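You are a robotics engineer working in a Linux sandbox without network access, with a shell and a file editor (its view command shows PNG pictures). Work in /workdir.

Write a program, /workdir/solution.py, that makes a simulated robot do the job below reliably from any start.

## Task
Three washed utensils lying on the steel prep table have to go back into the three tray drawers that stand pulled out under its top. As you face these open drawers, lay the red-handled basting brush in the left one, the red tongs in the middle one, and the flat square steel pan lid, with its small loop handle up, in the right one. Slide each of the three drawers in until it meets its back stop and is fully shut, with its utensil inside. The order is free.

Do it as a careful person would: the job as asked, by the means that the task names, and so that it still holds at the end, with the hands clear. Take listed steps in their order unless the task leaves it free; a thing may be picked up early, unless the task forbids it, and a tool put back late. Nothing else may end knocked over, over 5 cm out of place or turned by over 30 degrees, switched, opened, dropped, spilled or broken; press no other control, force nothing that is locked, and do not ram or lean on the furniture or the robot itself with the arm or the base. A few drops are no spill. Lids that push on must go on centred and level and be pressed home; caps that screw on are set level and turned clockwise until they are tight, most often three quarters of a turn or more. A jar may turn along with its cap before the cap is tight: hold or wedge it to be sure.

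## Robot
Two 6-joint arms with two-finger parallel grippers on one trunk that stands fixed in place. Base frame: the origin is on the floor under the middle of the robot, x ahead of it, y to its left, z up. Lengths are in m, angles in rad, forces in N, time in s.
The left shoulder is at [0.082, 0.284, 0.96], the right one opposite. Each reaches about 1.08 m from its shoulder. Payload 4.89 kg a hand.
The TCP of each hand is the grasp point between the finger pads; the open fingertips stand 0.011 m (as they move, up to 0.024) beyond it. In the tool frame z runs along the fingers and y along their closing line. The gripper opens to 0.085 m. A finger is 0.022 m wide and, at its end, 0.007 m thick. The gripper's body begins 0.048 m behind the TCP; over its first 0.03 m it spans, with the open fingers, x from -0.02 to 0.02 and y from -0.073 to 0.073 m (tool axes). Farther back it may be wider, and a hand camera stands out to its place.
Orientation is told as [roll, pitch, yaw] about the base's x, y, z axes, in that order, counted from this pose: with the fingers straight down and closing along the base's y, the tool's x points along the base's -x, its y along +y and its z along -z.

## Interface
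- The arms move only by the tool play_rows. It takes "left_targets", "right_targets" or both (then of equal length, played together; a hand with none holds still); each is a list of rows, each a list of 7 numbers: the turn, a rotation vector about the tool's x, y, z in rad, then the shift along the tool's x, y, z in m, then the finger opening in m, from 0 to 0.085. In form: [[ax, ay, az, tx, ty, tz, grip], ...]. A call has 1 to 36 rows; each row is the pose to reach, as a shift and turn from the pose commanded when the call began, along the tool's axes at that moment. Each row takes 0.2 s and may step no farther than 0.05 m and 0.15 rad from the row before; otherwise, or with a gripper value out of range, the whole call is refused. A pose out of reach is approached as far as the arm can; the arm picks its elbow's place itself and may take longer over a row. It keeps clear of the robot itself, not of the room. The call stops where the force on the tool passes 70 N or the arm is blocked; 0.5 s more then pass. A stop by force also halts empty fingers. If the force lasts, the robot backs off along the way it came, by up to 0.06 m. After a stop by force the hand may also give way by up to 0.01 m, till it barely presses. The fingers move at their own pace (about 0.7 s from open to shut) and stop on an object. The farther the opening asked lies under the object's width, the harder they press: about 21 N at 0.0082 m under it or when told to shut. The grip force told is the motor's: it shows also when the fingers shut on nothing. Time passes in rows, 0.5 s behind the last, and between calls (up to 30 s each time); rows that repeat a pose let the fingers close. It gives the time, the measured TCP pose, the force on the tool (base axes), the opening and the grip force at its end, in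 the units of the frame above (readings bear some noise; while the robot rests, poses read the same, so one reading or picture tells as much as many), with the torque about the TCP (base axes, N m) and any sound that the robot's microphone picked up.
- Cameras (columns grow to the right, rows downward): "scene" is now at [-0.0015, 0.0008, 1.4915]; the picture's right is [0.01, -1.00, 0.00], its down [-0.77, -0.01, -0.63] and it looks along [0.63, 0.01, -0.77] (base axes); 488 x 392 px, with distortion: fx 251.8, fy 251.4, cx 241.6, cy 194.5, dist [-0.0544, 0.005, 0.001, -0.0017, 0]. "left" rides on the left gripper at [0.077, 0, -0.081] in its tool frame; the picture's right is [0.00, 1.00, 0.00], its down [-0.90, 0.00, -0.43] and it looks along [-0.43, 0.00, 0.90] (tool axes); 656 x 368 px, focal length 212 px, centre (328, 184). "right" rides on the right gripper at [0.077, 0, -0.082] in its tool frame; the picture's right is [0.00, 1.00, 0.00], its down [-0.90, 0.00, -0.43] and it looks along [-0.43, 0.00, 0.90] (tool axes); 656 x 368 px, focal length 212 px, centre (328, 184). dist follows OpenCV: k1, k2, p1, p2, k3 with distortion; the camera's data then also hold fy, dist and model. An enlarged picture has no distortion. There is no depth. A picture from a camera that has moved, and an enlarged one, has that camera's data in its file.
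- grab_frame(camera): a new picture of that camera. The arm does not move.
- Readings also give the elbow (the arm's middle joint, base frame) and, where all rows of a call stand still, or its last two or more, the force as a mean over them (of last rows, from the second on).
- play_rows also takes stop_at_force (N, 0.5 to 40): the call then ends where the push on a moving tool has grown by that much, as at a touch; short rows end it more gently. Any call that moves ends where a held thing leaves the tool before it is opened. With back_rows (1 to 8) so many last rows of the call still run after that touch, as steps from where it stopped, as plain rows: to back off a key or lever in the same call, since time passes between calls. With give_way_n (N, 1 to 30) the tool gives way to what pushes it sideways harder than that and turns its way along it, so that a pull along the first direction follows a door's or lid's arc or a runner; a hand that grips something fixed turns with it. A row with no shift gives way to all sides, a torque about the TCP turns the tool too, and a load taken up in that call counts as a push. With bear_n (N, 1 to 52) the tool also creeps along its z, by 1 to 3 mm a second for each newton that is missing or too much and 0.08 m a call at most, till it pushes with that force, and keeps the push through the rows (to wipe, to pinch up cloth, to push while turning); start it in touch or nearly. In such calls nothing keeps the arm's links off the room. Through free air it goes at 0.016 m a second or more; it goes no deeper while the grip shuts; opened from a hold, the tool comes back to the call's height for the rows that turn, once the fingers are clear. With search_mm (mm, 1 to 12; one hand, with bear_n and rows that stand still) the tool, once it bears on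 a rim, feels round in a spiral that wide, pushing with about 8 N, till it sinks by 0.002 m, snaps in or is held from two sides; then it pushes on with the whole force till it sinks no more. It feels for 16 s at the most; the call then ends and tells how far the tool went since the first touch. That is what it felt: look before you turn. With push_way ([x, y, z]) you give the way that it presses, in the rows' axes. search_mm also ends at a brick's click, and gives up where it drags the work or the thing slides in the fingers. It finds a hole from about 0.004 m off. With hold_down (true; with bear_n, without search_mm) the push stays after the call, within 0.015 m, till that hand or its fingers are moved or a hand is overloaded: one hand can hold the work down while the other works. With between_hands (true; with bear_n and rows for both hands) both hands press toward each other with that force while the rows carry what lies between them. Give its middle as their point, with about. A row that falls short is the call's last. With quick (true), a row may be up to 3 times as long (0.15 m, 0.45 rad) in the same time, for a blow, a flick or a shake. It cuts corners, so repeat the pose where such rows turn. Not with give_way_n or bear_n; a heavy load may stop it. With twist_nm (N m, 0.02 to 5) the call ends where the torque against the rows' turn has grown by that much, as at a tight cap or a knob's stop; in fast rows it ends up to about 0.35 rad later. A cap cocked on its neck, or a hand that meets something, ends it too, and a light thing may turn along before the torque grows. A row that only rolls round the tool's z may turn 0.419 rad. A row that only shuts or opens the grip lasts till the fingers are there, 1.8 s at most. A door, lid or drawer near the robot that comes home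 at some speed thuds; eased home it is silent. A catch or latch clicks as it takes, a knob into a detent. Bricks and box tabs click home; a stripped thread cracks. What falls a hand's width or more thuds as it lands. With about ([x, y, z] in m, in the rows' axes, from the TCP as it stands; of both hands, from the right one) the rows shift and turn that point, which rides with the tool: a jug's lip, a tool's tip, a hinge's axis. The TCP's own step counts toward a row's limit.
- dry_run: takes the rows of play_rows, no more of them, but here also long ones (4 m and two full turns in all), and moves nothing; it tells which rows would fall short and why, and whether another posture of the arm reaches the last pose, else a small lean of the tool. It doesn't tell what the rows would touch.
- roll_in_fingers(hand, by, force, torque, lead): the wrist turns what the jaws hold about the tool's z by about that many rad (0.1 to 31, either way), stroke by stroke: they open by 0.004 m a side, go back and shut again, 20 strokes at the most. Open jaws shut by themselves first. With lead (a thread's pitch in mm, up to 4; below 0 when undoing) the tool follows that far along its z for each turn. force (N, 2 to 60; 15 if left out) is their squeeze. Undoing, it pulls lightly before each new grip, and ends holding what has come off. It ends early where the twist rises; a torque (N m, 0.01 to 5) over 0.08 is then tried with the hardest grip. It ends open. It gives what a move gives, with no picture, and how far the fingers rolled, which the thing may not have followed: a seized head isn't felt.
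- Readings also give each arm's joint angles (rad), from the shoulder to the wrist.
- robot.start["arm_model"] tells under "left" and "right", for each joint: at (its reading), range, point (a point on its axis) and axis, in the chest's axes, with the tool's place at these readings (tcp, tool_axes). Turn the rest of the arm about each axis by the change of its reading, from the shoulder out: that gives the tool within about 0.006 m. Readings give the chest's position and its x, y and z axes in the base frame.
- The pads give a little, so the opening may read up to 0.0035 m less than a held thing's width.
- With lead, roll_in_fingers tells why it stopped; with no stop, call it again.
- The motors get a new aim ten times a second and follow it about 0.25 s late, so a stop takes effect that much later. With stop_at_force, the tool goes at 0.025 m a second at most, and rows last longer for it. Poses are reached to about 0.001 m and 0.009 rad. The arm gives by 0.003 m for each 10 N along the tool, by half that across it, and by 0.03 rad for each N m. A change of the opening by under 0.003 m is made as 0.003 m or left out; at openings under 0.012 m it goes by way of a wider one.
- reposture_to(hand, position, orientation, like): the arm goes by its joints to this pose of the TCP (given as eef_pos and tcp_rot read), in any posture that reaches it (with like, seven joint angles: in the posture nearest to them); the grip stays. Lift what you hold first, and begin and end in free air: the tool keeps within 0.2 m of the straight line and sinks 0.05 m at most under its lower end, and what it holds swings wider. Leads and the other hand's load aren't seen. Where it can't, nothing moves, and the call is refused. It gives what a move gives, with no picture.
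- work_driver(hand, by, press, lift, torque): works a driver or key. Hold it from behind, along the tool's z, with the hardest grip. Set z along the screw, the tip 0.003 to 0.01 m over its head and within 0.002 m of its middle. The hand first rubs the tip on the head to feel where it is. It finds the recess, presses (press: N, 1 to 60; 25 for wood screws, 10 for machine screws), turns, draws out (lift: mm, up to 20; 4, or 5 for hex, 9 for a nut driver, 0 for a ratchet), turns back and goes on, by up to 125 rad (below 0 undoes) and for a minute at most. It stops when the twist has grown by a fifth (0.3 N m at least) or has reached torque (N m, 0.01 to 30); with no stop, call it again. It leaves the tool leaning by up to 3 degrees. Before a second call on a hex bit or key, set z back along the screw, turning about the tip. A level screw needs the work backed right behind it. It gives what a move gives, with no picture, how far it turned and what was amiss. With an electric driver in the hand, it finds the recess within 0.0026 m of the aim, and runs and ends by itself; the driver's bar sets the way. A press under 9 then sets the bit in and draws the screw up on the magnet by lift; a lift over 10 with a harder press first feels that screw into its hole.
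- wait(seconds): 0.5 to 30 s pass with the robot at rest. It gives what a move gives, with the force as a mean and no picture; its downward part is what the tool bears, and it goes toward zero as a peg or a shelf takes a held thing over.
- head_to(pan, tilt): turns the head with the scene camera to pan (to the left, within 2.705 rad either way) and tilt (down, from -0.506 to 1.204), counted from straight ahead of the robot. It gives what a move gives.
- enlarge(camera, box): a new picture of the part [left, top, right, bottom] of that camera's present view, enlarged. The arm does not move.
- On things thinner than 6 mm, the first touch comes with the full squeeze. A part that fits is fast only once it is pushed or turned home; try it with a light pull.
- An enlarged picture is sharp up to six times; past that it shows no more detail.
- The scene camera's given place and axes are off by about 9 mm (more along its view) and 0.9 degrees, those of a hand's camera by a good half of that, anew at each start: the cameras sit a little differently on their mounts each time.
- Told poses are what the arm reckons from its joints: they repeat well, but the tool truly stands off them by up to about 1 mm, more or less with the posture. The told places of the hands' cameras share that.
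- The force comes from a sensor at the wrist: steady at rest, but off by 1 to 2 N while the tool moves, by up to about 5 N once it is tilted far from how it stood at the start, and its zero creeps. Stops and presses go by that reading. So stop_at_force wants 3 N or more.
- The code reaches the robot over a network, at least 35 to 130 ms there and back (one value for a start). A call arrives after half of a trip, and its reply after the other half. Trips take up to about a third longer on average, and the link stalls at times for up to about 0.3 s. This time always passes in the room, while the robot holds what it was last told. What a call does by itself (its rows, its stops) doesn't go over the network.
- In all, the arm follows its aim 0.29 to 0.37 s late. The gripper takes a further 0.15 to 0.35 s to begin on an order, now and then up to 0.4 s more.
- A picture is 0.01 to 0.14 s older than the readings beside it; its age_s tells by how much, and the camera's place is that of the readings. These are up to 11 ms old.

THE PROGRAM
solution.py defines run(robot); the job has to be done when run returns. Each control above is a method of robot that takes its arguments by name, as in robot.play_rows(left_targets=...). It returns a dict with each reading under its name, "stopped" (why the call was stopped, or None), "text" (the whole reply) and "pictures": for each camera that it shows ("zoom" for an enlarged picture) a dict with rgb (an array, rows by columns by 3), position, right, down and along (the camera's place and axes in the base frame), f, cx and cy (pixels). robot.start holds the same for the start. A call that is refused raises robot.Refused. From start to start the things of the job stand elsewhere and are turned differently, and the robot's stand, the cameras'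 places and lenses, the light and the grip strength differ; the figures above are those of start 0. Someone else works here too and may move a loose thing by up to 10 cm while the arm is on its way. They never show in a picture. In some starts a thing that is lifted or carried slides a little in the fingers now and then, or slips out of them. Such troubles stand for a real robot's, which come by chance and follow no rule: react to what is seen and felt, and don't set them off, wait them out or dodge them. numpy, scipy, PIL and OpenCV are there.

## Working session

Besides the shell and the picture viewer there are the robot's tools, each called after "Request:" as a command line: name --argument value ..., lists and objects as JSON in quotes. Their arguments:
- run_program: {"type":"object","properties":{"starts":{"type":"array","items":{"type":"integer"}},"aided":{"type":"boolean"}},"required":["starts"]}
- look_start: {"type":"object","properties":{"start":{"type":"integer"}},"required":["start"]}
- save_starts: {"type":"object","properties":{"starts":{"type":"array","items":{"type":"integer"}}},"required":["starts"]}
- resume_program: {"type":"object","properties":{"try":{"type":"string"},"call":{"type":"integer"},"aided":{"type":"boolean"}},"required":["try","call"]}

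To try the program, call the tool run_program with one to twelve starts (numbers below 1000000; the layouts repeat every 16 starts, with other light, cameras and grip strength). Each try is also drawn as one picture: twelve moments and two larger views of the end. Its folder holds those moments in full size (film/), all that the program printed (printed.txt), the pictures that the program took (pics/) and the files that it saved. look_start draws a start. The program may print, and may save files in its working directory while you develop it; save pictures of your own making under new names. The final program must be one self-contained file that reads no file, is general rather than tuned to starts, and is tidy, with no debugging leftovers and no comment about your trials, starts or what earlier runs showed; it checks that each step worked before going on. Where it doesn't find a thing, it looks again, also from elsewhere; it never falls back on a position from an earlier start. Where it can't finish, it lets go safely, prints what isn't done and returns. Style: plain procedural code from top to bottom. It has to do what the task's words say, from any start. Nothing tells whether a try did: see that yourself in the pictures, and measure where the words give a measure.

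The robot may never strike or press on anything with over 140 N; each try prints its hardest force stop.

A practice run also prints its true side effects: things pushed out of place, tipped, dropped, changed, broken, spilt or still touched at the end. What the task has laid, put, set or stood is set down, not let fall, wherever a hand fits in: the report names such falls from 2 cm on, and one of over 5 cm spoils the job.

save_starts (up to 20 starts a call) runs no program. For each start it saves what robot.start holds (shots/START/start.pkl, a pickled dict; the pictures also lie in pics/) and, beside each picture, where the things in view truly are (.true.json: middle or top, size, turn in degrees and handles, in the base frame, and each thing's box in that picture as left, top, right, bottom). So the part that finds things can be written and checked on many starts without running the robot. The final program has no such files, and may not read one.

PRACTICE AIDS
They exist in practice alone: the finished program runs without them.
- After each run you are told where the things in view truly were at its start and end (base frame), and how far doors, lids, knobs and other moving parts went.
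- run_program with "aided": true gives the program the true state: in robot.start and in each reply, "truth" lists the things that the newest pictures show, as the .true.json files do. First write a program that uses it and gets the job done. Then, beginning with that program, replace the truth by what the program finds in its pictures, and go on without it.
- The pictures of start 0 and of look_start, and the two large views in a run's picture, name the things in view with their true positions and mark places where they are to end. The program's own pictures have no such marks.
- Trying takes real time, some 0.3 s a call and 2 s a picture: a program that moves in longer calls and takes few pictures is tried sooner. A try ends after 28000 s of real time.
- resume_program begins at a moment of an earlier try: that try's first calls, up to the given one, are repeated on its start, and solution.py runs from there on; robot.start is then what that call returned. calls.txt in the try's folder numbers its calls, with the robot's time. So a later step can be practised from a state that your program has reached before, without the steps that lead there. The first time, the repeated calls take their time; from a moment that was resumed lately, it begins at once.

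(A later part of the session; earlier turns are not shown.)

```bash
cd /workdir && cat src/d_see.py src/z_log.py tools/build.py
```

```text
# ---------------------------------------------------------------- seeing
# A picture is redrawn as a chart, as if seen from straight above, and templates are matched on it.
# Shade marks [x, y, z, 1 or 0] tell where a feature (red, cream or fine detail) is and where it is
# not; edge marks are [x, y, z, direction].


def marks(start, end, count, value):
    return np.c_[np.linspace(start, end, count), np.full(count, value)]


def edge(start, end, count):
    return marks(start, end, count, np.arctan2(end[1] - start[1], end[0] - start[0]))


def both_sides(*rows):
    return np.vstack([*rows, np.vstack(rows) * [1, -1, 1, 1]])


def tongs_marks(places, aside, value):
    return np.array([[x, 0.0173 + 0.113 * x + aside, 0.016, value] for x in places])


def pad_edges(side):
    """The edges of an open finger pad as the hand's camera sees them, with the fingers straight down."""
    inner, seam, outer = side * 0.043, side * 0.0445, side * 0.05
    upright = [marks([x, y, -0.006], [x, y, 0.02], 5, np.arctan2(y, x + CAMERA_AT[0]))
               for x, y in ((-0.011, outer), (-0.011, seam), (0.0105, inner))]
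    across = [edge([-0.011, seam, z], [-0.011, outer - side * 0.002, z], 3) for z in (-0.01, 0.0275)]
    return np.vstack([*upright, *across, edge([-0.006, inner, -0.0125], [0.005, inner, -0.0125], 4)])


PAD_EDGES = np.vstack([pad_edges(1), pad_edges(-1)])
OPEN_FRONT_X = SHUT_FRONT_X - DRAWER_OUT
DRAWER_EDGES = both_sides(
    edge([OPEN_FRONT_X - 0.001, 0.02, FRONT_TOP_Z], [OPEN_FRONT_X - 0.001, 0.2, FRONT_TOP_Z], 6),
    edge([OPEN_FRONT_X + 0.012, 0.02, FRONT_TOP_Z], [OPEN_FRONT_X + 0.012, 0.2, FRONT_TOP_Z], 6),
    edge([OPEN_FRONT_X - 0.037, 0.012, 0.76], [OPEN_FRONT_X - 0.037, 0.05, 0.76], 3),
    edge([OPEN_FRONT_X - 0.026, 0.068, 0.76], [OPEN_FRONT_X - 0.018, 0.068, 0.76], 2),
    edge([OPEN_FRONT_X + 0.03, 0.2065, RIM_Z], [-0.03, 0.2065, RIM_Z], 12))
TABLE_EDGES = np.vstack([DRAWER_EDGES + [0, y, 0, 0] for y in DRAWER_Y.values()] + [
    edge([0, -0.9, TOP_Z - 0.001], [0, TABLE_LEFT - 0.01, TOP_Z - 0.001], 60),
    edge([0, -0.65, UNDER_Z], [0, TABLE_LEFT - 0.01, UNDER_Z], 30),
    edge([0.01, TABLE_LEFT, TOP_Z], [0.2, TABLE_LEFT, TOP_Z], 12)])

BRUSH_RED = both_sides(
    marks([-0.03, 0.004, 0.007], [-0.1, 0.004, 0.006], 5, 1), marks([-0.015, 0.004, 0.008], [0.037, 0.004, 0.009], 4, 1),
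    marks([-0.115, 0.003, 0.006], [-0.11, 0.003, 0.006], 2, 1), marks([0.045, 0.003, 0.009], [0.05, 0.003, 0.009], 2, 1),
    marks([-0.111, 0.021, 0.007], [0.04, 0.021, 0.007], 7, 0), marks([-0.123, 0.003, 0.006], [-0.137, 0.003, 0.006], 3, 0),
    marks([0.057, 0.003, 0.012], [0.063, 0.003, 0.012], 2, 0), marks([0.08, 0.004, 0.012], [0.115, 0.012, 0.012], 3, 0))
BRUSH_CREAM = both_sides(
    marks([0.082, 0.005, 0.012], [0.115, 0.005, 0.012], 3, 1), marks([0.082, 0.016, 0.012], [0.115, 0.016, 0.012], 3, 1),
    marks([0.07, 0.005, 0.014], [0.07, 0.016, 0.014], 2, 0), marks([0.082, 0.034, 0.007], [0.115, 0.034, 0.007], 3, 0),
    marks([0.13, 0.005, 0.007], [0.13, 0.016, 0.007], 2, 0))
BRUSH_EDGES = both_sides(
    edge([0.058, 0.022, 0.012], [0.115, 0.022, 0.012], 6), edge([0.12, 0.004, 0.012], [0.12, 0.016, 0.012], 3),
    edge([0.077, 0.004, 0.014], [0.077, 0.016, 0.014], 3))
TONGS_RED = both_sides(
    tongs_marks([0.025, -0.083, -0.078, -0.062, -0.046, -0.03, -0.012, 0.006, 0.045, 0.051], 0, 1),
    tongs_marks([0.099, 0.105, 0.122, 0.14, 0.149], 0, 1), marks([-0.118, 0.005, 0.02], [-0.105, 0.005, 0.024], 2, 1),
    tongs_marks([-0.132, -0.092, 0.061, 0.074, 0.088, 0.163, 0.172], 0, 0),
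    tongs_marks(np.linspace(-0.12, 0.14, 8), 0.02, 0), tongs_marks(np.linspace(0.03, 0.14, 4), -0.021, 0))
LID_DETAIL = np.vstack([
    marks([0, 0, 0.031], [0.027, 0, 0.031], 5, 1), marks([-0.007, 0, 0.031], [-0.027, 0, 0.031], 4, 1),
    marks([-0.035, 0, 0.008], [-0.034, 0, 0.024], 3, 1), marks([0.035, 0, 0.008], [0.034, 0, 0.024], 3, 1),
    marks([-0.048, 0, 0.022], [-0.072, 0, 0.022], 4, 0), marks([0.048, 0, 0.022], [0.072, 0, 0.022], 4, 0),
    both_sides(marks([-0.06, 0.05, 0.004], [0.06, 0.05, 0.004], 5, 0),
               marks([-0.016, 0.022, 0.031], [0.016, 0.022, 0.031], 3, 0),
               marks([-0.065, 0.022, 0.004], [0.065, 0.022, 0.004], 2, 0))])
LID_EDGES = both_sides(
    edge([-0.07, 0.081, 0.002], [0.07, 0.081, 0.002], 12), edge([0.088, 0.005, 0.002], [0.088, 0.063, 0.002], 6),
    edge([-0.088, 0.005, 0.002], [-0.088, 0.063, 0.002], 6))

# A template is a list of (feature, marks, weight). Its very first mark is the one that is tried
# on every spot where that feature shows.
TEMPLATES = {
    "brush": [("red", BRUSH_RED, 0.65), ("cream", BRUSH_CREAM, 0.2), ("edges", BRUSH_EDGES, 0.2)],
    "tongs": [("red", TONGS_RED, 1.0)],
    "lid": [("detail", LID_DETAIL, 0.55), ("edges", LID_EDGES, 0.55)],
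}


def blur(image, sigma):
    if np.iscomplexobj(image):
        return blur(image.real, sigma) + 1j * blur(image.imag, sigma)
    return cv2.GaussianBlur(np.ascontiguousarray(image, np.float32), (0, 0), sigma)


def free_of_fingers(picture, lens, opening, shift):
    """1 where a hand camera's picture shows the room, 0 where it shows the hand."""
    free = np.ones(picture["rgb"].shape[:2], np.uint8)
    half, tip = opening / 2, tip_length(opening)
    for side in (1, -1):
        outline = [(half - 0.002, tip + 0.003), (half + 0.01, tip + 0.003), (half + 0.016, tip - 0.03),
                   (half + 0.03, tip - 0.04), (0.075, -0.06), (0.004, -0.06), (half - 0.002, tip - 0.04)]
        corners = np.array([[x, side * y, z] for x in (-0.013, 0.016) for y, z in outline])
        pixels = ((corners - CAMERA_AT) @ CAMERA_AXES.T - shift) @ lens.T
        pixels = np.round(pixels[:, :2] / pixels[:, 2:]).astype(np.int32).reshape(2, -1, 2)
        for part in ([0, 1, 2, 6], [2, 3, 4, 5, 6]):
            cv2.fillConvexPoly(free, cv2.convexHull(pixels[:, part].reshape(-1, 2)), 0)
    free[int(0.88 * len(free)):] = 0
    return free


def view_of(picture, frame, opening=None, shift=np.zeros(3)):
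    """A picture without distortion, with its camera in the frame whose pose in the base frame is given.

    For a hand's camera, `opening` is that of the fingers and `shift` what mount_shift has found.
    """
    lens = np.array([[picture["f"], 0, picture["cx"]], [0, picture.get("fy", picture["f"]), picture["cy"]], [0, 0, 1]])
    rgb = picture["rgb"].astype(np.float32) / 255
    if "dist" in picture:
        rgb = cv2.undistort(rgb, lens, np.asarray(picture["dist"], float))
    free = np.ones(rgb.shape[:2], np.uint8) if opening is None else free_of_fingers(picture, lens, opening, shift)
    turn = Rotation.from_euler("ZXY", frame[3:]).as_matrix()
    axes = np.array([picture["right"], picture["down"], picture["along"]]) @ turn
    return dict(rgb=rgb, free=free, axes=axes, projection=lens @ axes,
                eye=(picture["position"] - frame[:3]) @ turn + shift @ axes)


def chart_of(view, z, area, cell=0.001):
    """The features of a view on the level z, over the area (x0, x1, y0, y1)."""
    corner = np.array([area[0], area[2], z])
    size = (int((area[1] - area[0]) / cell), int((area[3] - area[2]) / cell))
    mapping = view["projection"] @ np.c_[np.eye(3)[:, :2] * cell, corner - view["eye"]]
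    flags = cv2.INTER_LINEAR | cv2.WARP_INVERSE_MAP
    rgb = cv2.warpPerspective(view["rgb"], mapping, size, flags=flags, borderMode=cv2.BORDER_REPLICATE)
    free = cv2.warpPerspective(view["free"], mapping, size, flags=flags)
    ahead = mapping[2, 0] * np.arange(size[0]) + mapping[2, 1] * np.arange(size[1])[:, None] + mapping[2, 2] > 0
    seen = cv2.erode(free * ahead, np.ones((5, 5), np.uint8), borderValue=0).astype(np.float32)
    red, green, blue = np.moveaxis(rgb, -1, 0)
    redness = (red - np.maximum(green, blue) - 0.7 * np.abs(green - blue)) / (red + 0.1)
    down, right = np.gradient(blur(np.log(rgb.mean(2) + 0.15), 0.9))
    slope = right + 1j * down
    slope = (slope - blur(slope, 2.5)) * seen
    energy = blur(np.abs(slope) ** 2, 2)
    grain = np.median(energy[seen > 0]) + 1e-6 if seen.any() else 1
    edges = -blur(slope ** 2, 1) / (blur(energy, 3) + 2 * grain)
    features = dict(red=blur(np.clip(redness / 0.5, 0, 1), 1.5), edges=edges,
                    cream=blur(4 * (np.minimum(red, green) - 0.85 * blue), 1.5), detail=np.tanh(np.sqrt(energy) / 0.04))
    return dict(eye=view["eye"], corner=corner, cell=cell, seen=seen, features=features)


def softened(chart, sigma):
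    features = {name: blur(values, sigma) for name, values in chart["features"].items()}
    features["edges"] *= np.sqrt(1 + sigma)
    return dict(chart, features=features)


def cells_under(chart, points, poses):
    """The chart's cells on which the points of a template show, for poses [x, y, z, yaw, roll, pitch]."""
    turns = Rotation.from_euler("ZXY", poses[:, 3:]).as_matrix()
    rays = points[:, :3] @ np.swapaxes(turns, 1, 2) + (poses[:, None, :3] - chart["eye"])
    spots = rays[..., :2] * ((chart["corner"][2] - chart["eye"][2]) / rays[..., 2:])
    cells = np.rint((spots + chart["eye"][:2] - chart["corner"][:2]) / chart["cell"]).astype(int)
    rows, columns = chart["seen"].shape
    return cells[..., 1].clip(0, rows - 1), cells[..., 0].clip(0, columns - 1)


def edge_match(chart, edges, poses):
    """How well the chart's edges lie along these; 0 for none, about 1 for all."""
    found = chart["features"]["edges"][cells_under(chart, edges, poses)]
    return np.tanh((found * np.exp(-2j * edges[:, 3]) * np.exp(-2j * poses[:, 3:4])).real).mean(1)


def shade_match(chart, feature, shades, poses):
    """The correlation of a feature with the shades, lowered where a part of them is hidden."""
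    cells = cells_under(chart, shades, poses)
    seen, found, wanted = chart["seen"][cells], chart["features"][feature][cells], shades[:, 3]
    weight = seen / (seen.sum(1, keepdims=True) + 1e-6)
    found, wanted = (values - np.sum(weight * values, 1, keepdims=True) for values in (found, wanted))
    spread = np.sqrt((np.sum(weight * found ** 2, 1) + 0.01) * (np.sum(weight * wanted ** 2, 1) + 0.01))
    return np.sum(weight * found * wanted, 1) / spread * np.sqrt(seen.mean(1))


def match(chart, template, poses):
    return sum(weight * (edge_match(chart, points, poses) if feature == "edges"
                         else shade_match(chart, feature, points, poses)) for feature, points, weight in template)


def climb(score, pose, steps, halvings):
    """Betters a pose by steps in all directions, which get shorter; gives it and its score."""
    moves = np.array(list(itertools.product(*[(0, -step, step) if step else (0,) for step in steps])))
    for _ in range(halvings + 1):
        for _ in range(8):
            scores = score(pose + moves)
            best = np.argmax(scores)
            pose = pose + moves[best]
            if best == 0:
                break
        moves = moves / 2
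    return pose, scores[best]


def distinct_best(poses, scores, count, apart):
    """The best poses that differ from each other by more than `apart` in some coordinate."""
    poses, chosen = poses[np.argsort(-scores)[:3000]], []
    while len(poses) and len(chosen) < count:
        chosen.append(poses[0])
        poses = poses[np.any(np.abs(poses - poses[0]) > apart, 1)]
    return chosen


def search(chart, name, support, allowed):
    """The best pose of a thing that lies flat at this height, and its score."""
    template, soft = TEMPLATES[name], softened(chart, 2.5)
    feature, first = soft["features"][template[0][0]], template[0][1][0, :3]
    rows, columns = np.nonzero(((feature - blur(feature, 20)) * chart["seen"])[::5, ::5] > 0.08)
    rays = np.c_[columns, rows, 0 * rows] * 5 * chart["cell"] + chart["corner"] - chart["eye"]
    spots = chart["eye"] + rays * (support + first[2] - chart["eye"][2]) / rays[:, 2:]
    poses = np.vstack([np.c_[spots - turn_z(yaw) @ first, np.tile([yaw, 0, 0], (len(spots), 1))]
                       for yaw in np.arange(0, THINGS[name]["period"], np.radians(6))])
    poses = poses[allowed(poses)]
    if not len(poses):
        return None, 0
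    scores = np.concatenate([match(soft, template[:1], part) for part in np.array_split(poses, len(poses) // 20000 + 1)])
    poses = poses[np.argsort(-scores)[:8000]]
    fits = []
    for pose in distinct_best(poses, match(soft, template, poses), 16, [0.012, 0.012, 1, 0.2, 1, 1]):
        pose = climb(lambda p: match(soft, template, p), pose, [0.004, 0.004, 0, 0.05, 0, 0], 1)[0]
        fits.append(climb(lambda p: match(chart, template, p), pose, [0.002, 0.002, 0, 0.02, 0, 0], 1))
    pose = max(fits, key=lambda fit: fit[1])[0]
    return climb(lambda p: match(chart, template, p) - 400 * (p[:, 2] - support) ** 2,
                 pose, [0.003, 0.003, 0.004, 0.01, 0, 0], 2)


# ---------------------------------------------------------------- finding the table


def table_in_head_picture(picture):
    """The table's pose as the head's camera has it, with all six coordinates free; and its score."""
    chart = chart_of(view_of(picture, np.zeros(6)), UNDER_Z, (0.2, 1.5, -1.4, 1.3), 0.003)
    pivot = np.array([-0.12, 0, UNDER_Z])
    edges, soft = TABLE_EDGES - [*pivot, 0], softened(chart, 2.5)
    poses = np.array(list(itertools.product(
        np.arange(0.4, 1.05, 0.01), np.arange(-0.45, 0.45, 0.015), [UNDER_Z], np.arange(-0.24, 0.25, 0.02), [0], [0])))
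    scores = np.concatenate([edge_match(soft, edges[::2], part) for part in np.array_split(poses, 10)])
    fits = []
    for pose in distinct_best(poses, scores, 6, [0.015, 0.03, 1, 0.05, 1, 1]):
        def score(level):
            return lambda p: edge_match(level, edges, p) - 0.004 * np.sum(((p - pose)[:, [2, 4, 5]] / 0.016) ** 2, 1)
        better = climb(score(softened(chart, 1)), pose, [0.006, 0.006, 0.006, 0.008, 0.012, 0.008], 0)[0]
        fits.append(climb(score(chart), better, [0.003, 0.003, 0.003, 0.004, 0.006, 0.004], 1))
    pose, quality = max(fits, key=lambda fit: fit[1])
    pose[:3] -= Rotation.from_euler("ZXY", pose[3:]).apply(pivot)
    return pose, quality


def table_in_hand_views(views, guess):
    """The table's x, y and yaw from the hands' views of the drawers in the base frame, and the score."""
    area = (guess[0] - 0.45, guess[0] + 0.3, guess[1] - 1.0, guess[1] + 0.9)
    charts = [chart_of(view, UNDER_Z, area, 0.0015) for view in views]

    def score(levels):
        return lambda poses: sum(edge_match(chart, TABLE_EDGES, poses) for chart in levels) / len(levels)

    shifts = np.arange(-0.06, 0.061, 0.004)
    poses = np.array(list(itertools.product(shifts, shifts, [0], np.arange(-0.04, 0.041, 0.008), [0], [0])))
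    poses += [guess[0], guess[1], 0, guess[2], 0, 0]
    pose = poses[np.argmax(score([softened(chart, 2.5) for chart in charts])(poses))]
    pose, quality = climb(score([softened(chart, 1.5) for chart in charts]), pose, [0.002, 0.002, 0, 0.004, 0, 0], 2)
    return pose[[0, 1, 3]], quality


def mount_shift(picture, position, rotation):
    """How far a hand's camera sits off its told place, along its own axes, as the open fingers show it."""
    view = view_of(picture, np.r_[position, Rotation.from_euler("xyz", rotation).as_euler("ZXY")])
    chart = chart_of(view, 0, (-0.06, 0.07, -0.1, 0.1), 0.0005)
    shifts = np.arange(-0.018, 0.0181, 0.0015)
    poses = np.array(list(itertools.product(shifts, shifts, shifts, [0], [0], [0])))
    pose = poses[np.argmax(edge_match(softened(chart, 1.5), PAD_EDGES, poses))]
    pose, quality = climb(lambda p: edge_match(chart, PAD_EDGES, p), pose, [0.0007, 0.0007, 0.0007, 0, 0, 0], 1)
    return view["axes"] @ -pose[:3] if quality > 0.5 else np.zeros(3)
import pickle as _pk,builtins as _bi,time as _tm
np.set_printoptions(precision=3,suppress=True,linewidth=200)
_J={};_D=[];_T={}
def _log(*a):
    with open('log.txt','a') as f: _bi.print('%6.1f'%(_J['job']['reading']['t'] if _J else 0),*a,file=f)
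def _fp(p): return '[%.3f %.3f %.3f|%4.0f %3.0f %3.0f]'%(*p[:3],*np.degrees(p[3:]))
def _pl(p): return 'None' if p is None else '[%.3f %.3f %.3f|%4.0f]'%(*p[:3],np.degrees(p[3]))
_N={'basting brush':'brush','tongs':'tongs','sixth-size pan lid':'lid'}
def _truth(r):
    for t in r.get('truth') or []:
        if t['name']=='scoop drawer tray' and 'o' not in _T: _T['o']=np.array([t['top'][0]+0.03,t['top'][1],0.])
    P={}
    for t in r.get('truth') or []:
        n=_N.get(t['name'])
        if not n or 'o' not in _T: continue
        y=np.radians(t['yaw'])
        c=np.array(t['handles'][0])+0.012*np.array([np.cos(y),np.sin(y),0]) if n=='tongs' else np.array(t['centre'])
        P[n]=np.r_[(c-_T['o'])[:2],t['foot_top_z'][0],y];_T['tilt'+n]=t.get('tilt')
    return P
class _Robot:
    def __init__(s,r): s.r=r;s.start=r.start;s.Refused=r.Refused;s.head_to=r.head_to;_truth(r.start)
    def _keep(s,r,cam,key):
        job=_J['job'];P=_truth(r);_T['P']=P
        _D.append(dict(tag=_T.get('tag','?'),cam=cam,zoom=key=='zoom',pic=r['pictures'][key],truth=r.get('truth'),places=P,table=job['table'].copy(),true_table=_T.get('o'),
            mount=dict(job['mount']),known={k:v.copy() for k,v in job['places'].items()},grip=job['reading'].get(cam+'_gripper_width'),reading={k:v for k,v in job['reading'].items() if k not in('pictures','truth','text','arm_model')}))
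        return r
    def grab_frame(s,camera): return s._keep(s.r.grab_frame(camera=camera),camera,camera)
    def enlarge(s,camera,box): return s._keep(s.r.enlarge(camera=camera,box=box),camera,'zoom')
    def play_rows(s,**k):
        h='left' if 'left_targets' in k else 'right'
        try: r=s.r.play_rows(**k)
        except s.r.Refused as e: _log('   REFUSED',e);raise
        job=_J['job'];job['reading']=r
        _log('     %s %2d rows'%(h[0],len(k[h+'_targets'])),_fp(hand_pose(job,h)),'w%.4f'%grip_width(job,h),np.round(hand_force(job,h),1),k.get('stop_at_force',''),(r['stopped'] or '')[:75],[l[:100] for l in r['text'].split('\n') if l.startswith('heard') or 'out of reach' in l] or '')
        return r
def _wrap(name,show=lambda r:r,args=lambda a:[x for x in a if isinstance(x,str)],before=False):
    f=globals()[name]
    def g(*a,**k):
        if a and isinstance(a[0],dict) and 'robot' in a[0] and 'job' not in _J: _J['job']=a[0]
        if before: _log('>>',name,*args(a))
        if name in('find_thing','take','still_there','survey_drawers','look_with_head','find_table'): _T['tag']='_'.join([name]+[x for x in a if isinstance(x,str) and x in THINGS])
        t0=_tm.process_time();r=f(*a,**k)
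        _log('<<' if before else '  ',name,*args(a),'->',show(r),'(%.1fs)'%(_tm.process_time()-t0));return r
    globals()[name]=g
for _n in('find_table','put_away','shut_drawer','find_thing','lay'): _wrap(_n,before=True)
_wrap('take',bool,before=True)
for _n in('still_there','survey_drawers','look_with_head'): _wrap(_n)
_wrap('pick_plan',lambda p:p and '%s cost %.2f total %.2f lay %s'%(_fp(p['pose']),p['cost'],p['total'],_fp(p['lay'][-1])))
_wrap('find_way',lambda w:w and '%.3f %d'%(w[0],len(w[1])))
_wrap('table_in_head_picture');_wrap('table_in_hand_views');_wrap('mount_shift')
_search=search
def search(chart,name,support,allowed):
    p,q=_search(chart,name,support,allowed)
    if q>0.5: _log('      search',name,support,_pl(p),'%.2f'%q)
    return p,q
_sighting=sighting
def sighting(job,views,name):
    p=_sighting(job,views,name);_log('   sighting',name,_pl(p),'pic',len(_D)-1,'truth',_pl(_T['P'].get(name)),_T.get('tilt'+name));return p
_set_grip=set_grip
def set_grip(job,hand,opening):
    if opening==0 and _T.get('tag','').startswith('still_there'):
        n=_T['tag'].split('_')[-1];_T['tag']='bottom_'+n;_log('   bottom');sighting(job,[(hand_view(job,hand),job['places'][n])],n)
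    _set_grip(job,hand,opening)
_let_go=let_go
def let_go(job,hand,name):
    _let_go(job,hand,name);_log('   let_go',name,_pl(job['places'][name]))
_run=run
def run(robot):
    try: _run(_Robot(robot))
    finally: _pk.dump(_D,open('data.pkl','wb'))
import sys,glob
parts=sorted(glob.glob('/workdir/src/[a-y]_*.py'))+sys.argv[1:]
open('/workdir/solution.py','w').write('\n'.join(open(p).read().rstrip('\n')+'\n\n' for p in parts).rstrip('\n')+'\n')
```

```bash
cd /workdir && cat runs/011_start28/log.txt | cut -c1-220 | head -150; ls runs/011_start28/pics | head -80
```

```text
   0.0 >> find_table
   2.4      l  8 rows [0.420 0.680 1.150|   0  -0   0] w0.0852 [-0.5 -0.2  0.1]   
   5.9      r 14 rows [0.419 -0.680 1.149|   0   0   0] w0.0852 [0.2 0.  0.2]   
   7.1    table_in_head_picture -> (array([ 0.852,  0.079, -0.008,  0.006,  0.015, -0.008]), np.float64(0.7285719387761885)) (1.5s)
   7.1       search brush 0.88 [0.096 0.381 0.880| 352] 0.74
   7.1    sighting brush [0.096 0.381 0.880|  -8] pic 3 truth [0.101 0.379 0.880|  -9] 0
   7.1       search tongs 0.88 [0.197 0.569 0.880| 209] 0.83
   7.1    sighting tongs [0.197 0.569 0.880|-151] pic 3 truth [0.192 0.564 0.880|-151] 0
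   7.1       search lid 0.88 [0.108 0.321 0.880|  17] 0.55
   7.1       search lid 0.719 [0.010 0.330 0.718|  -1] 0.54
   7.1       search lid 0.88 [0.195 -0.033 0.880| 174] 0.52
   7.1       search lid 0.719 [0.059 0.122 0.719|   1] 0.55
   7.1       search lid 0.88 [0.123 -0.406 0.880|  82] 0.78
   7.1    sighting lid [0.123 -0.406 0.880|  82] pic 3 truth [0.120 -0.403 0.880|  82] 0
   7.1    look_with_head -> None (4.4s)
   7.1    find_way left -> 0.045 2 (0.0s)
  15.7      l  8 rows [-0.147 0.456 1.161|  -0   0  -0] w0.0852 [-0.9 -0.5  0.2]   
  15.7    mount_shift -> [-0.003 -0.     0.002] (0.1s)
  15.7    find_way right -> 0.045 2 (0.0s)
  18.8      r 11 rows [-0.146 -0.456 1.160|   0   0  -0] w0.0852 [-0.3  0.4  0.2]   
  18.8    mount_shift -> [ 0.006 -0.003 -0.003] (0.1s)
  18.8    table_in_hand_views -> (array([0.83 , 0.081, 0.003]), np.float64(0.4962545212264724)) (0.5s)
  18.8    survey_drawers -> True (0.7s)
  18.8 << find_table -> True (6.6s)
  18.8 >> put_away brush
  18.8 >> take brush
  18.8    pick_plan brush left -> [0.099 0.384 0.909|  -8  -7   5] cost 0.36 total 0.83 lay [-0.100 0.417 0.748|  -0  -8   5] (1.8s)
  18.8    find_way right -> 0.045 2 (0.0s)
  24.2      r 11 rows [-0.414 -0.759 1.151|  -0   0  -0] w0.0852 [-0.2  0.8 -0.1]   
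  24.2    find_way left -> 0.045 2 (0.0s)
  26.4      l  7 rows [0.091 0.401 1.027|  -8  -7   5] w0.0852 [-0.2 -0.1 -0.5]   
  26.4       search brush 0.88 [0.097 0.377 0.880| 352] 0.94
  26.4       search brush 0.719 [0.039 0.368 0.719| 166] 0.54
  26.4    sighting brush [0.097 0.377 0.880|  -8] pic 6 truth [0.101 0.379 0.880|  -9] 0
  26.4       search tongs 0.88 [0.189 0.563 0.879| 210] 0.80
  26.4    sighting tongs [0.189 0.563 0.880|-150] pic 6 truth [0.192 0.564 0.880|-151] 0
  26.4    pick_plan brush left -> [0.099 0.380 0.909|  -8  -7  10] cost 0.42 total 0.87 lay [-0.100 0.417 0.748|   0  -7  10] (1.8s)
  26.4    find_way left -> 0.045 2 (0.0s)
  30.2      l  1 rows [0.081 0.399 1.026|  -8  -8  10] w0.0852 [-0.4 -0.3 -0.6]   
  35.0      l 20 rows [0.093 0.386 0.948|  -8  -8  10] w0.0424 [-0.2  0.3  0. ] 6  
  35.0       search brush 0.88 [0.097 0.378 0.880|  -9] 0.87
  35.0    sighting brush [0.097 0.378 0.880|  -9] pic 7 truth [0.101 0.379 0.880|  -9] 0
  35.0    still_there left brush -> True (0.5s)
  38.4      l 10 rows [0.099 0.380 0.910|  -8  -8  10] w0.0424 [-0.2 -0.2 -0.5] 6  
  38.4    bottom
  38.4       search brush 0.88 [0.094 0.377 0.880|  -8] 0.79
  38.4    sighting brush [0.094 0.377 0.880|  -8] pic 8 truth [0.101 0.379 0.880|  -9] 0
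  40.8      l  3 rows [0.099 0.380 0.910|  -8  -8  10] w0.0188 [-1.  -0.1  0.7]   
  40.8 << take brush -> True (5.7s)
  40.8 >> lay brush
  42.6      l  5 rows [0.098 0.380 0.929|  -8  -7  10] w0.0188 [ 0.1 -0.2 -1.9] 6  
  42.6    find_way left -> 0.019 4 (0.0s)
  47.7      l 22 rows [-0.135 0.368 0.918|  40  -7  10] w0.0184 [-0.7 -0.3 -1.3]   
  55.1      l 33 rows [-0.135 0.367 0.789|  40  -7  10] w0.0184 [-0.5 -0.2 -1.2] 6  
  59.0      l 16 rows [-0.100 0.417 0.789|   0  -8  10] w0.0184 [-0.2 -0.4 -1.7] 6  
  62.2      l 13 rows [-0.100 0.417 0.750|  -0  -7  10] w0.0184 [ 0.   0.3 -0.2] 6 stopped in row 13 (left hand): the force on the tool changed by as much as  
  64.0      l  3 rows [-0.100 0.416 0.750|  -0  -8  10] w0.0428 [-0.1  0.1 -0.1]   
  66.3      l  5 rows [-0.107 0.422 0.789|  -0  -7  10] w0.0424 [-0.  -0.2 -1.1] 12  
  66.3    let_go brush [-0.101 0.414 0.719|  -0]
  66.3 << lay brush -> True (0.0s)
  66.3 >> find_thing brush
  66.3    find_way left -> 0.045 2 (0.0s)
  68.2      l  6 rows [-0.095 0.415 0.992|   0  -0   0] w0.0424 [-0.7 -0.2 -0.1]   
  70.2      l  3 rows [-0.095 0.415 0.991|   0  -0   0] w0.0848 [-0.4  0.1 -0.1]   
  70.2       search brush 0.719 [-0.101 0.413 0.719|   1] 0.98
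  70.2    sighting brush [-0.101 0.413 0.719|   1] pic 9 truth [-0.097 0.416 0.719|   1] 0
  70.2 << find_thing brush -> True (0.5s)
  70.2 << put_away brush -> True (6.2s)
  70.2 >> put_away tongs
  70.2 >> take tongs
  70.2    pick_plan tongs left -> [0.183 0.559 0.910|  30   0  25] cost 0.46 total 1.31 lay [-0.080 0.000 0.749|  20   0  17] (3.1s)
  70.2    find_way left -> 0.045 2 (0.0s)
  76.0      l  7 rows [0.139 0.534 1.018|  30   0  25] w0.0848 [-0.8  0.   0.1]   
  76.0       search tongs 0.88 [0.189 0.560 0.879| 209] 0.79
  76.0    sighting tongs [0.189 0.560 0.880|-151] pic 10 truth [0.192 0.564 0.880|-151] 0
  76.0    pick_plan tongs left -> [0.183 0.557 0.910|  29   0  25] cost 0.46 total 1.31 lay [-0.080 0.000 0.749|  20   0  17] (2.9s)
  76.0    find_way left -> 0.045 2 (0.0s)
  80.2      l  1 rows [0.139 0.533 1.018|  28   0  25] w0.0848 [-0.8  0.  -0.1]   
  85.0      l 20 rows [0.169 0.549 0.946|  28   0  25] w0.0640 [-1.1 -0.2  0.1] 6  
  85.0       search tongs 0.88 [0.190 0.561 0.885| 209] 0.81
  85.0    sighting tongs [0.190 0.561 0.880|-151] pic 11 truth [0.192 0.564 0.880|-151] 0
  85.0    still_there left tongs -> True (0.4s)
  88.2      l 10 rows [0.183 0.557 0.909|  29   0  25] w0.0640 [-0.7 -0.5  0.4] 6  
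  88.2    bottom
  88.2       search tongs 0.88 [0.186 0.559 0.880| 208] 0.69
  88.2    sighting tongs None pic 12 truth [0.192 0.564 0.880|-151] 0
  91.7      l  3 rows [0.183 0.556 0.910|  29  -0  25] w0.0124 [-5.5 -1.9 -0.2]   
  91.7 << take tongs -> True (7.0s)
  91.7 >> lay tongs
  93.2      l  6 rows [0.183 0.557 0.915|  29   0  25] w0.0124 [-0.9 -0.4 -1.8] 6 stopped in row 5 (left hand): the force on the tool changed by as much as w 
  94.3      l  2 rows [0.183 0.557 0.910|  29   0  25] w0.0124 [-2.8 -0.3  1.9]   
  95.6      l 36 rows [0.183 0.556 0.909|  29   0  25] w0.0124 [-2.9 -0.6  0.7] 6 stopped in row 3 (left hand): the force on the tool changed by as much as w 
  97.8      l  3 rows [0.183 0.556 0.909|  29   0  25] w0.0644 [-0.9 -0.3  0.1]   
 100.1      l  5 rows [0.168 0.548 0.945|  29   0  25] w0.0644 [-0.5  0.1 -0.2] 12  
 100.1    let_go tongs [0.189 0.560 0.880|-151]
 100.1 << lay tongs -> False (0.0s)
 100.1 >> find_thing tongs
 100.1    find_way left -> 0.039 2 (0.0s)
 102.1      l  6 rows [0.101 0.561 1.137|  -0   0  20] w0.0644 [-0.5 -0.4 -0.8]   
 103.8      l  3 rows [0.101 0.560 1.138|  -0   0  20] w0.0852 [-0.5 -0.1 -1.1]   
 103.8       search tongs 0.88 [0.189 0.562 0.881| 209] 0.92
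 103.8    sighting tongs [0.189 0.562 0.880|-151] pic 13 truth [0.191 0.563 0.880|-151] 0
 103.8 << find_thing tongs -> True (0.3s)
 103.8 >> take tongs
 103.8    pick_plan tongs left -> [0.180 0.557 0.909|-151   0 -35] cost 0.96 total 1.75 lay [-0.080 0.000 0.748|-160   0 -27] (3.6s)
 103.8    find_way left -> None (0.4s)
 103.8    pick_plan tongs right -> None (0.0s)
 103.8 << take tongs -> False (4.0s)
 103.8 >> find_thing tongs
 103.8    find_way left -> 0.045 2 (0.0s)
 109.2      l  1 rows [0.101 0.562 1.137|  -0   0  20] w0.0852 [-0.1 -0.1 -0.6]   
 109.2       search tongs 0.88 [0.189 0.562 0.881| 209] 0.92
 109.2    sighting tongs [0.189 0.562 0.880|-151] pic 14 truth [0.191 0.563 0.880|-151] 0
 109.2 << find_thing tongs -> True (0.4s)
 109.2 >> take tongs
 109.2    pick_plan tongs left -> [0.183 0.561 0.910|   5   0  20] cost 1.38 total 2.39 lay [-0.080 0.000 0.749|  20   0  12] (3.8s)
 109.2    find_way left -> 0.045 2 (0.0s)
 114.9      l  4 rows [0.143 0.557 1.023|   5  -0  20] w0.0852 [-0.3 -0.5 -0.2]   
 114.9       search tongs 0.88 [0.189 0.563 0.880| 210] 0.85
 114.9    sighting tongs [0.189 0.563 0.880|-150] pic 15 truth [0.191 0.563 0.880|-151] 0
 114.9    pick_plan tongs left -> [0.167 0.552 0.910|   6   0  20] cost 1.48 total 2.46 lay [-0.080 0.020 0.749|  -0   0  20] (3.9s)
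 114.9    find_way left -> 0.045 2 (0.0s)
 120.2      l  1 rows [0.126 0.548 1.022|   7   0  20] w0.0852 [-1.2  0.  -0.2]   
 124.9      l 20 rows [0.153 0.550 0.948|   7  -0  20] w0.0644 [-1.1 -0.7 -0.2] 6  
 124.9       search tongs 0.88 [0.188 0.560 0.885| 209] 0.78
 124.9    sighting tongs [0.188 0.560 0.880|-151] pic 16 truth [0.191 0.563 0.880|-151] 0
 124.9    still_there left tongs -> True (0.3s)
 127.8      l 11 rows [0.162 0.552 0.924|   7  -0  20] w0.0644 [-0.3 -0.1  0.7] 6 stopped in row 10 (left hand): the force on the tool changed by as much as  
 129.8      l  6 rows [0.153 0.549 0.948|   7  -0  20] w0.0644 [-0.6 -0.1 -0.5]   
 131.3      l  4 rows [0.126 0.548 1.021|   6   0  20] w0.0644 [-0.3 -0.1 -0.8]   
 131.3 << take tongs -> False (8.3s)
 131.3 >> find_thing tongs
 131.3    find_way left -> 0.045 2 (0.0s)
 132.8      l  3 rows [0.101 0.561 1.138|  -0   0  20] w0.0644 [-0.2 -0.1 -0.5]   
 134.8      l  3 rows [0.101 0.560 1.137|  -0   0  20] w0.0852 [-0.5 -0.2 -0.9]   
 134.8       search tongs 0.88 [0.189 0.561 0.883| 209] 0.92
 134.8    sighting tongs [0.189 0.561 0.880|-151] pic 17 truth [0.191 0.563 0.880|-151] 0
 134.8 << find_thing tongs -> True (0.3s)
 134.8 >> take tongs
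 134.8    pick_plan tongs left -> [0.215 0.576 0.909|  29   0  35] cost 1.29 total 2.51 lay [-0.060 0.020 0.748|  30   0  27] (3.6s)
 134.8    find_way left -> 0.045 2 (0.0s)
 140.8      l  6 rows [0.155 0.542 1.009|  29  -0  35] w0.0852 [-1.2 -0.7  0.4]   
 140.8       search tongs 0.88 [0.193 0.561 0.885| 209] 0.76
 140.8    sighting tongs None pic 18 truth [0.191 0.563 0.880|-151] 0
 140.8 << take tongs -> False (3.9s)
 140.8 >> find_thing tongs
 140.8    find_way left -> 0.045 2 (0.0s)
 143.5      l  6 rows [0.101 0.561 1.136|  -0   0  20] w0.0852 [-0.5 -0.1 -0.5]   
 143.5       search tongs 0.88 [0.188 0.562 0.884| 209] 0.91
 143.5    sighting tongs [0.188 0.562 0.880|-151] pic 19 truth [0.191 0.563 0.880|-151] 0
000_left.json
000_left.png
000_right.json
000_right.png
000_scene.json
000_scene.png
005_scene.json
005_scene.png
006_zoom.json
006_zoom.png
007_zoom.json
007_zoom.png
008_zoom.json
008_zoom.png
011_left.json
011_left.png
013_right.json
013_right.png
017_left.json
017_left.png
021_left.json
021_left.png
024_left.json
024_left.png
039_left.json
039_left.png
042_left.json
042_left.png
046_left.json
046_left.png
048_left.json
048_left.png
060_left.json
060_left.png
062_left.json
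062_left.png
065_left.json
065_left.png
069_left.json
069_left.png
076_left.json
076_left.png
079_left.json
079_left.png
081_left.json
081_left.png
084_left.json
084_left.png
086_left.json
086_left.png
089_left.json
089_left.png
091_left.json
091_left.png
095_right.json
095_right.png
098_right.json
098_right.png
101_right.json
101_right.png
114_right.json
114_right.png
118_left.json
118_left.png
120_left.json
120_left.png
122_left.json
122_left.png
124_left.json
124_left.png
127_left.json
127_left.png
129_left.json
129_left.png
131_left.json
131_left.png
133_left.json
133_left.png
136_left.json
136_left.png
```

```bash
cd /workdir && cat tools/mont.py; sed -n 150,260p runs/011_start28/log.txt | cut -c1-200 | grep -v "search\|find_way" ; python - <<'E'
from PIL import Image
ims=[Image.open(f'runs/011_start28/pics/{n}.png') for n in ('042_left','046_left','048_left','060_left')]
W,H=ims[0].size
o=Image.new('RGB',(2*W,2*H))
for i,m in enumerate(ims): o.paste(m,((i%2)*W,(i//2)*H))
o.save('views/s28.png')
E
```

```text
import sys,cv2,numpy as np
def mont(files,out,cols=2,scale=1.0,label=True):
    ims=[]
    for f in files:
        i=cv2.imread(f) if isinstance(f,str) else f
        i=cv2.resize(i,None,fx=scale,fy=scale,interpolation=cv2.INTER_CUBIC if scale>1 else cv2.INTER_AREA)
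        if label and isinstance(f,str): cv2.putText(i,'/'.join(f.replace('/pics','').split('/')[-2:])[:-4],(3,12),0,0.45,(0,255,255),1)
        ims.append(i)
    H=max(i.shape[0] for i in ims);W=max(i.shape[1] for i in ims)
    rows=(len(ims)+cols-1)//cols
    M=np.zeros((rows*H,cols*W,3),np.uint8)
    for k,i in enumerate(ims): M[k//cols*H:k//cols*H+i.shape[0],k%cols*W:k%cols*W+i.shape[1]]=i
    cv2.imwrite(out,M)
if __name__=='__main__':
    mont(sys.argv[4:],sys.argv[1],int(sys.argv[2]),float(sys.argv[3]))
 143.5    sighting tongs [0.188 0.562 0.880|-151] pic 19 truth [0.191 0.563 0.880|-151] 0
 143.5 << find_thing tongs -> True (0.4s)
 143.5 >> take tongs
 143.5    pick_plan tongs left -> [0.214 0.577 0.909|  29   0  35] cost 1.31 total 2.53 lay [-0.060 0.020 0.748|  30   0  27] (3.9s)
 149.9      l  6 rows [0.154 0.542 1.008|  29  -0  35] w0.0852 [-1.2 -0.6  0.2]   
 149.9    sighting tongs None pic 20 truth [0.191 0.563 0.880|-151] 0
 149.9 << take tongs -> False (4.2s)
 149.9 >> find_thing tongs
 152.3      l  6 rows [0.100 0.562 1.137|   0   0  20] w0.0852 [-0.5 -0.4 -0.9]   
 152.3    sighting tongs [0.189 0.561 0.880|-151] pic 21 truth [0.191 0.563 0.880|-151] 0
 152.3 << find_thing tongs -> True (0.4s)
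 152.3 >> take tongs
 152.3    pick_plan tongs left -> [0.215 0.575 0.909|  29   0  35] cost 1.30 total 2.51 lay [-0.060 0.020 0.748|  30   0  27] (3.6s)
 158.3      l  6 rows [0.155 0.541 1.008|  29  -0  35] w0.0852 [-0.9 -0.5  0.4]   
 158.3    sighting tongs None pic 22 truth [0.191 0.563 0.880|-151] 0
 158.3 << take tongs -> False (3.9s)
 158.3 >> find_thing tongs
 160.7      l  6 rows [0.101 0.561 1.137|  -0   0  20] w0.0852 [-0.8 -0.7 -0.5]   
 160.7    sighting tongs [0.189 0.562 0.880|-150] pic 23 truth [0.191 0.563 0.880|-151] 0
 160.7 << find_thing tongs -> True (0.3s)
 160.7 << put_away tongs -> False (33.5s)
 160.7 >> put_away lid
 160.7 >> take lid
 160.7    pick_plan lid right -> [0.122 -0.405 0.919|  82  -7   0] cost 0.24 total 0.24 lay [-0.120 -0.457 0.758|  90  -7   0] (0.2s)
 164.7      l 13 rows [-0.409 0.599 1.152|  -0  -0   0] w0.0852 [-0.7 -0.1  0.1]   
 169.0      r 17 rows [0.107 -0.403 1.038|  82  -7  -0] w0.0852 [-0.6  0.5  0.5]   
 169.0    sighting lid [0.119 -0.406 0.880|  82] pic 24 truth [0.120 -0.403 0.880|  82] 0
 169.0    pick_plan lid right -> [0.118 -0.406 0.919|  82  -7   0] cost 0.24 total 0.24 lay [-0.120 -0.457 0.758|  90  -7   0] (0.2s)
 170.7      r  1 rows [0.102 -0.403 1.038|  82  -8  -0] w0.0852 [0.1 0.8 0.3]   
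 175.5      r 20 rows [0.113 -0.404 0.959|  82  -7  -0] w0.0364 [-0.3  0.7  0.5] 6  
 175.5    sighting lid [0.119 -0.406 0.880|  82] pic 25 truth [0.120 -0.403 0.880|  82] 0
 175.5    still_there right lid -> True (0.4s)
 178.8      r 11 rows [0.118 -0.407 0.918|  82  -8   1] w0.0364 [-0.3  1.   0.5] 6  
 178.8    bottom
 178.8    sighting lid [0.118 -0.406 0.880|  83] pic 26 truth [0.120 -0.403 0.880|  82] 0
 181.2      r  3 rows [0.118 -0.406 0.919|  82  -8   1] w0.0076 [-0.3  0.6  0.4]   
 181.2 << take lid -> True (1.7s)
 181.2 >> lay lid
 183.2      r  6 rows [0.118 -0.405 0.939|  81  -7  -0] w0.0076 [-0.1  0.6 -1.7] 6  
 187.2      r 16 rows [-0.120 -0.457 0.928|  90  -8  -0] w0.0076 [-0.4  0.6 -0.5]   
 194.3      r 32 rows [-0.120 -0.457 0.802|  90  -8  -0] w0.0076 [-0.2  0.7 -1.2] 6  
 195.3      r  1 rows [-0.120 -0.457 0.802|  90  -7   0] w0.0076 [-0.7  0.7 -0.7] 6  
 198.4      r 14 rows [-0.120 -0.457 0.765|  90  -7   0] w0.0076 [0.1 0.7 1.6] 6 stopped in row 13 (right hand): the force on the tool changed by as much as 
 200.3      r  3 rows [-0.120 -0.457 0.765|  90  -7  -0] w0.0360 [-0.3  0.7  0.8]   
 202.7      r  5 rows [-0.126 -0.457 0.804|  90  -7   0] w0.0360 [-0.4  0.7  0.3] 12  
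 202.7    let_go lid [-0.119 -0.457 0.719|  90]
 202.7 << lay lid -> True (0.0s)
 202.7 >> find_thing lid
 206.4      r 15 rows [-0.114 -0.458 0.991|   0   0  -0] w0.0360 [ 0.3  0.2 -0.4]   
 208.6      r  3 rows [-0.113 -0.458 0.991|   0   0  -0] w0.0852 [ 0.2  0.3 -0.3]   
 208.6    sighting lid [-0.118 -0.456 0.719|  89] pic 27 truth [-0.116 -0.454 0.719|  90] 0
 208.6 << find_thing lid -> True (0.5s)
 208.6 << put_away lid -> True (2.2s)
 208.6 >> put_away tongs
 208.6 >> take tongs
 208.6    pick_plan tongs left -> [0.215 0.577 0.909|  30   0  35] cost 1.30 total 2.51 lay [-0.060 0.020 0.748|  30   0  27] (4.0s)
 216.3      r 12 rows [-0.413 -0.759 1.150|   0   0   0] w0.0852 [0.4 0.3 0.6]   
 220.2      l 15 rows [0.155 0.543 1.007|  29  -0  35] w0.0852 [-1.1 -0.3  0. ]   
 220.2    sighting tongs None pic 28 truth [0.191 0.563 0.880|-151] 0
 220.2 << take tongs -> False (4.3s)
 220.2 >> find_thing tongs
 222.8      l  6 rows [0.100 0.562 1.138|   0   0  20] w0.0852 [-0.2 -0.6 -0.6]   
 222.8    sighting tongs [0.190 0.561 0.880|-151] pic 29 truth [0.191 0.563 0.880|-151] 0
 222.8 << find_thing tongs -> True (0.4s)
 222.8 >> take tongs
 222.8    pick_plan tongs left -> [0.216 0.575 0.909|  29   0  35] cost 1.28 total 2.50 lay [-0.060 0.020 0.748|  30   0  27] (3.8s)
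 229.0      l  6 rows [0.155 0.542 1.007|  29   0  35] w0.0852 [-1.4 -0.5  0.6]   
 229.0    sighting tongs None pic 30 truth [0.191 0.563 0.880|-151] 0
 229.0 << take tongs -> False (4.1s)
 229.0 >> find_thing tongs
 231.4      l  6 rows [0.102 0.561 1.138|   0  -0  20] w0.0852 [-0.3 -0.4 -0.8]   
 231.4    sighting tongs [0.189 0.562 0.880|-151] pic 31 truth [0.191 0.563 0.880|-151] 0
 231.4 << find_thing tongs -> True (0.4s)
 231.4 >> take tongs
 231.4    pick_plan tongs left -> [0.215 0.577 0.909|  29   0  35] cost 1.30 total 2.52 lay [-0.060 0.020 0.748|  30   0  27] (3.9s)
 237.7      l  6 rows [0.155 0.543 1.007|  29  -0  35] w0.0852 [-0.8 -0.5  0.1]   
 237.7    sighting tongs None pic 32 truth [0.191 0.563 0.880|-151] 0
 237.7 << take tongs -> False (4.2s)
 237.7 >> find_thing tongs
 240.0      l  6 rows [0.101 0.562 1.138|  -0   0  20] w0.0852 [-0.2 -0.5  0. ]   
```

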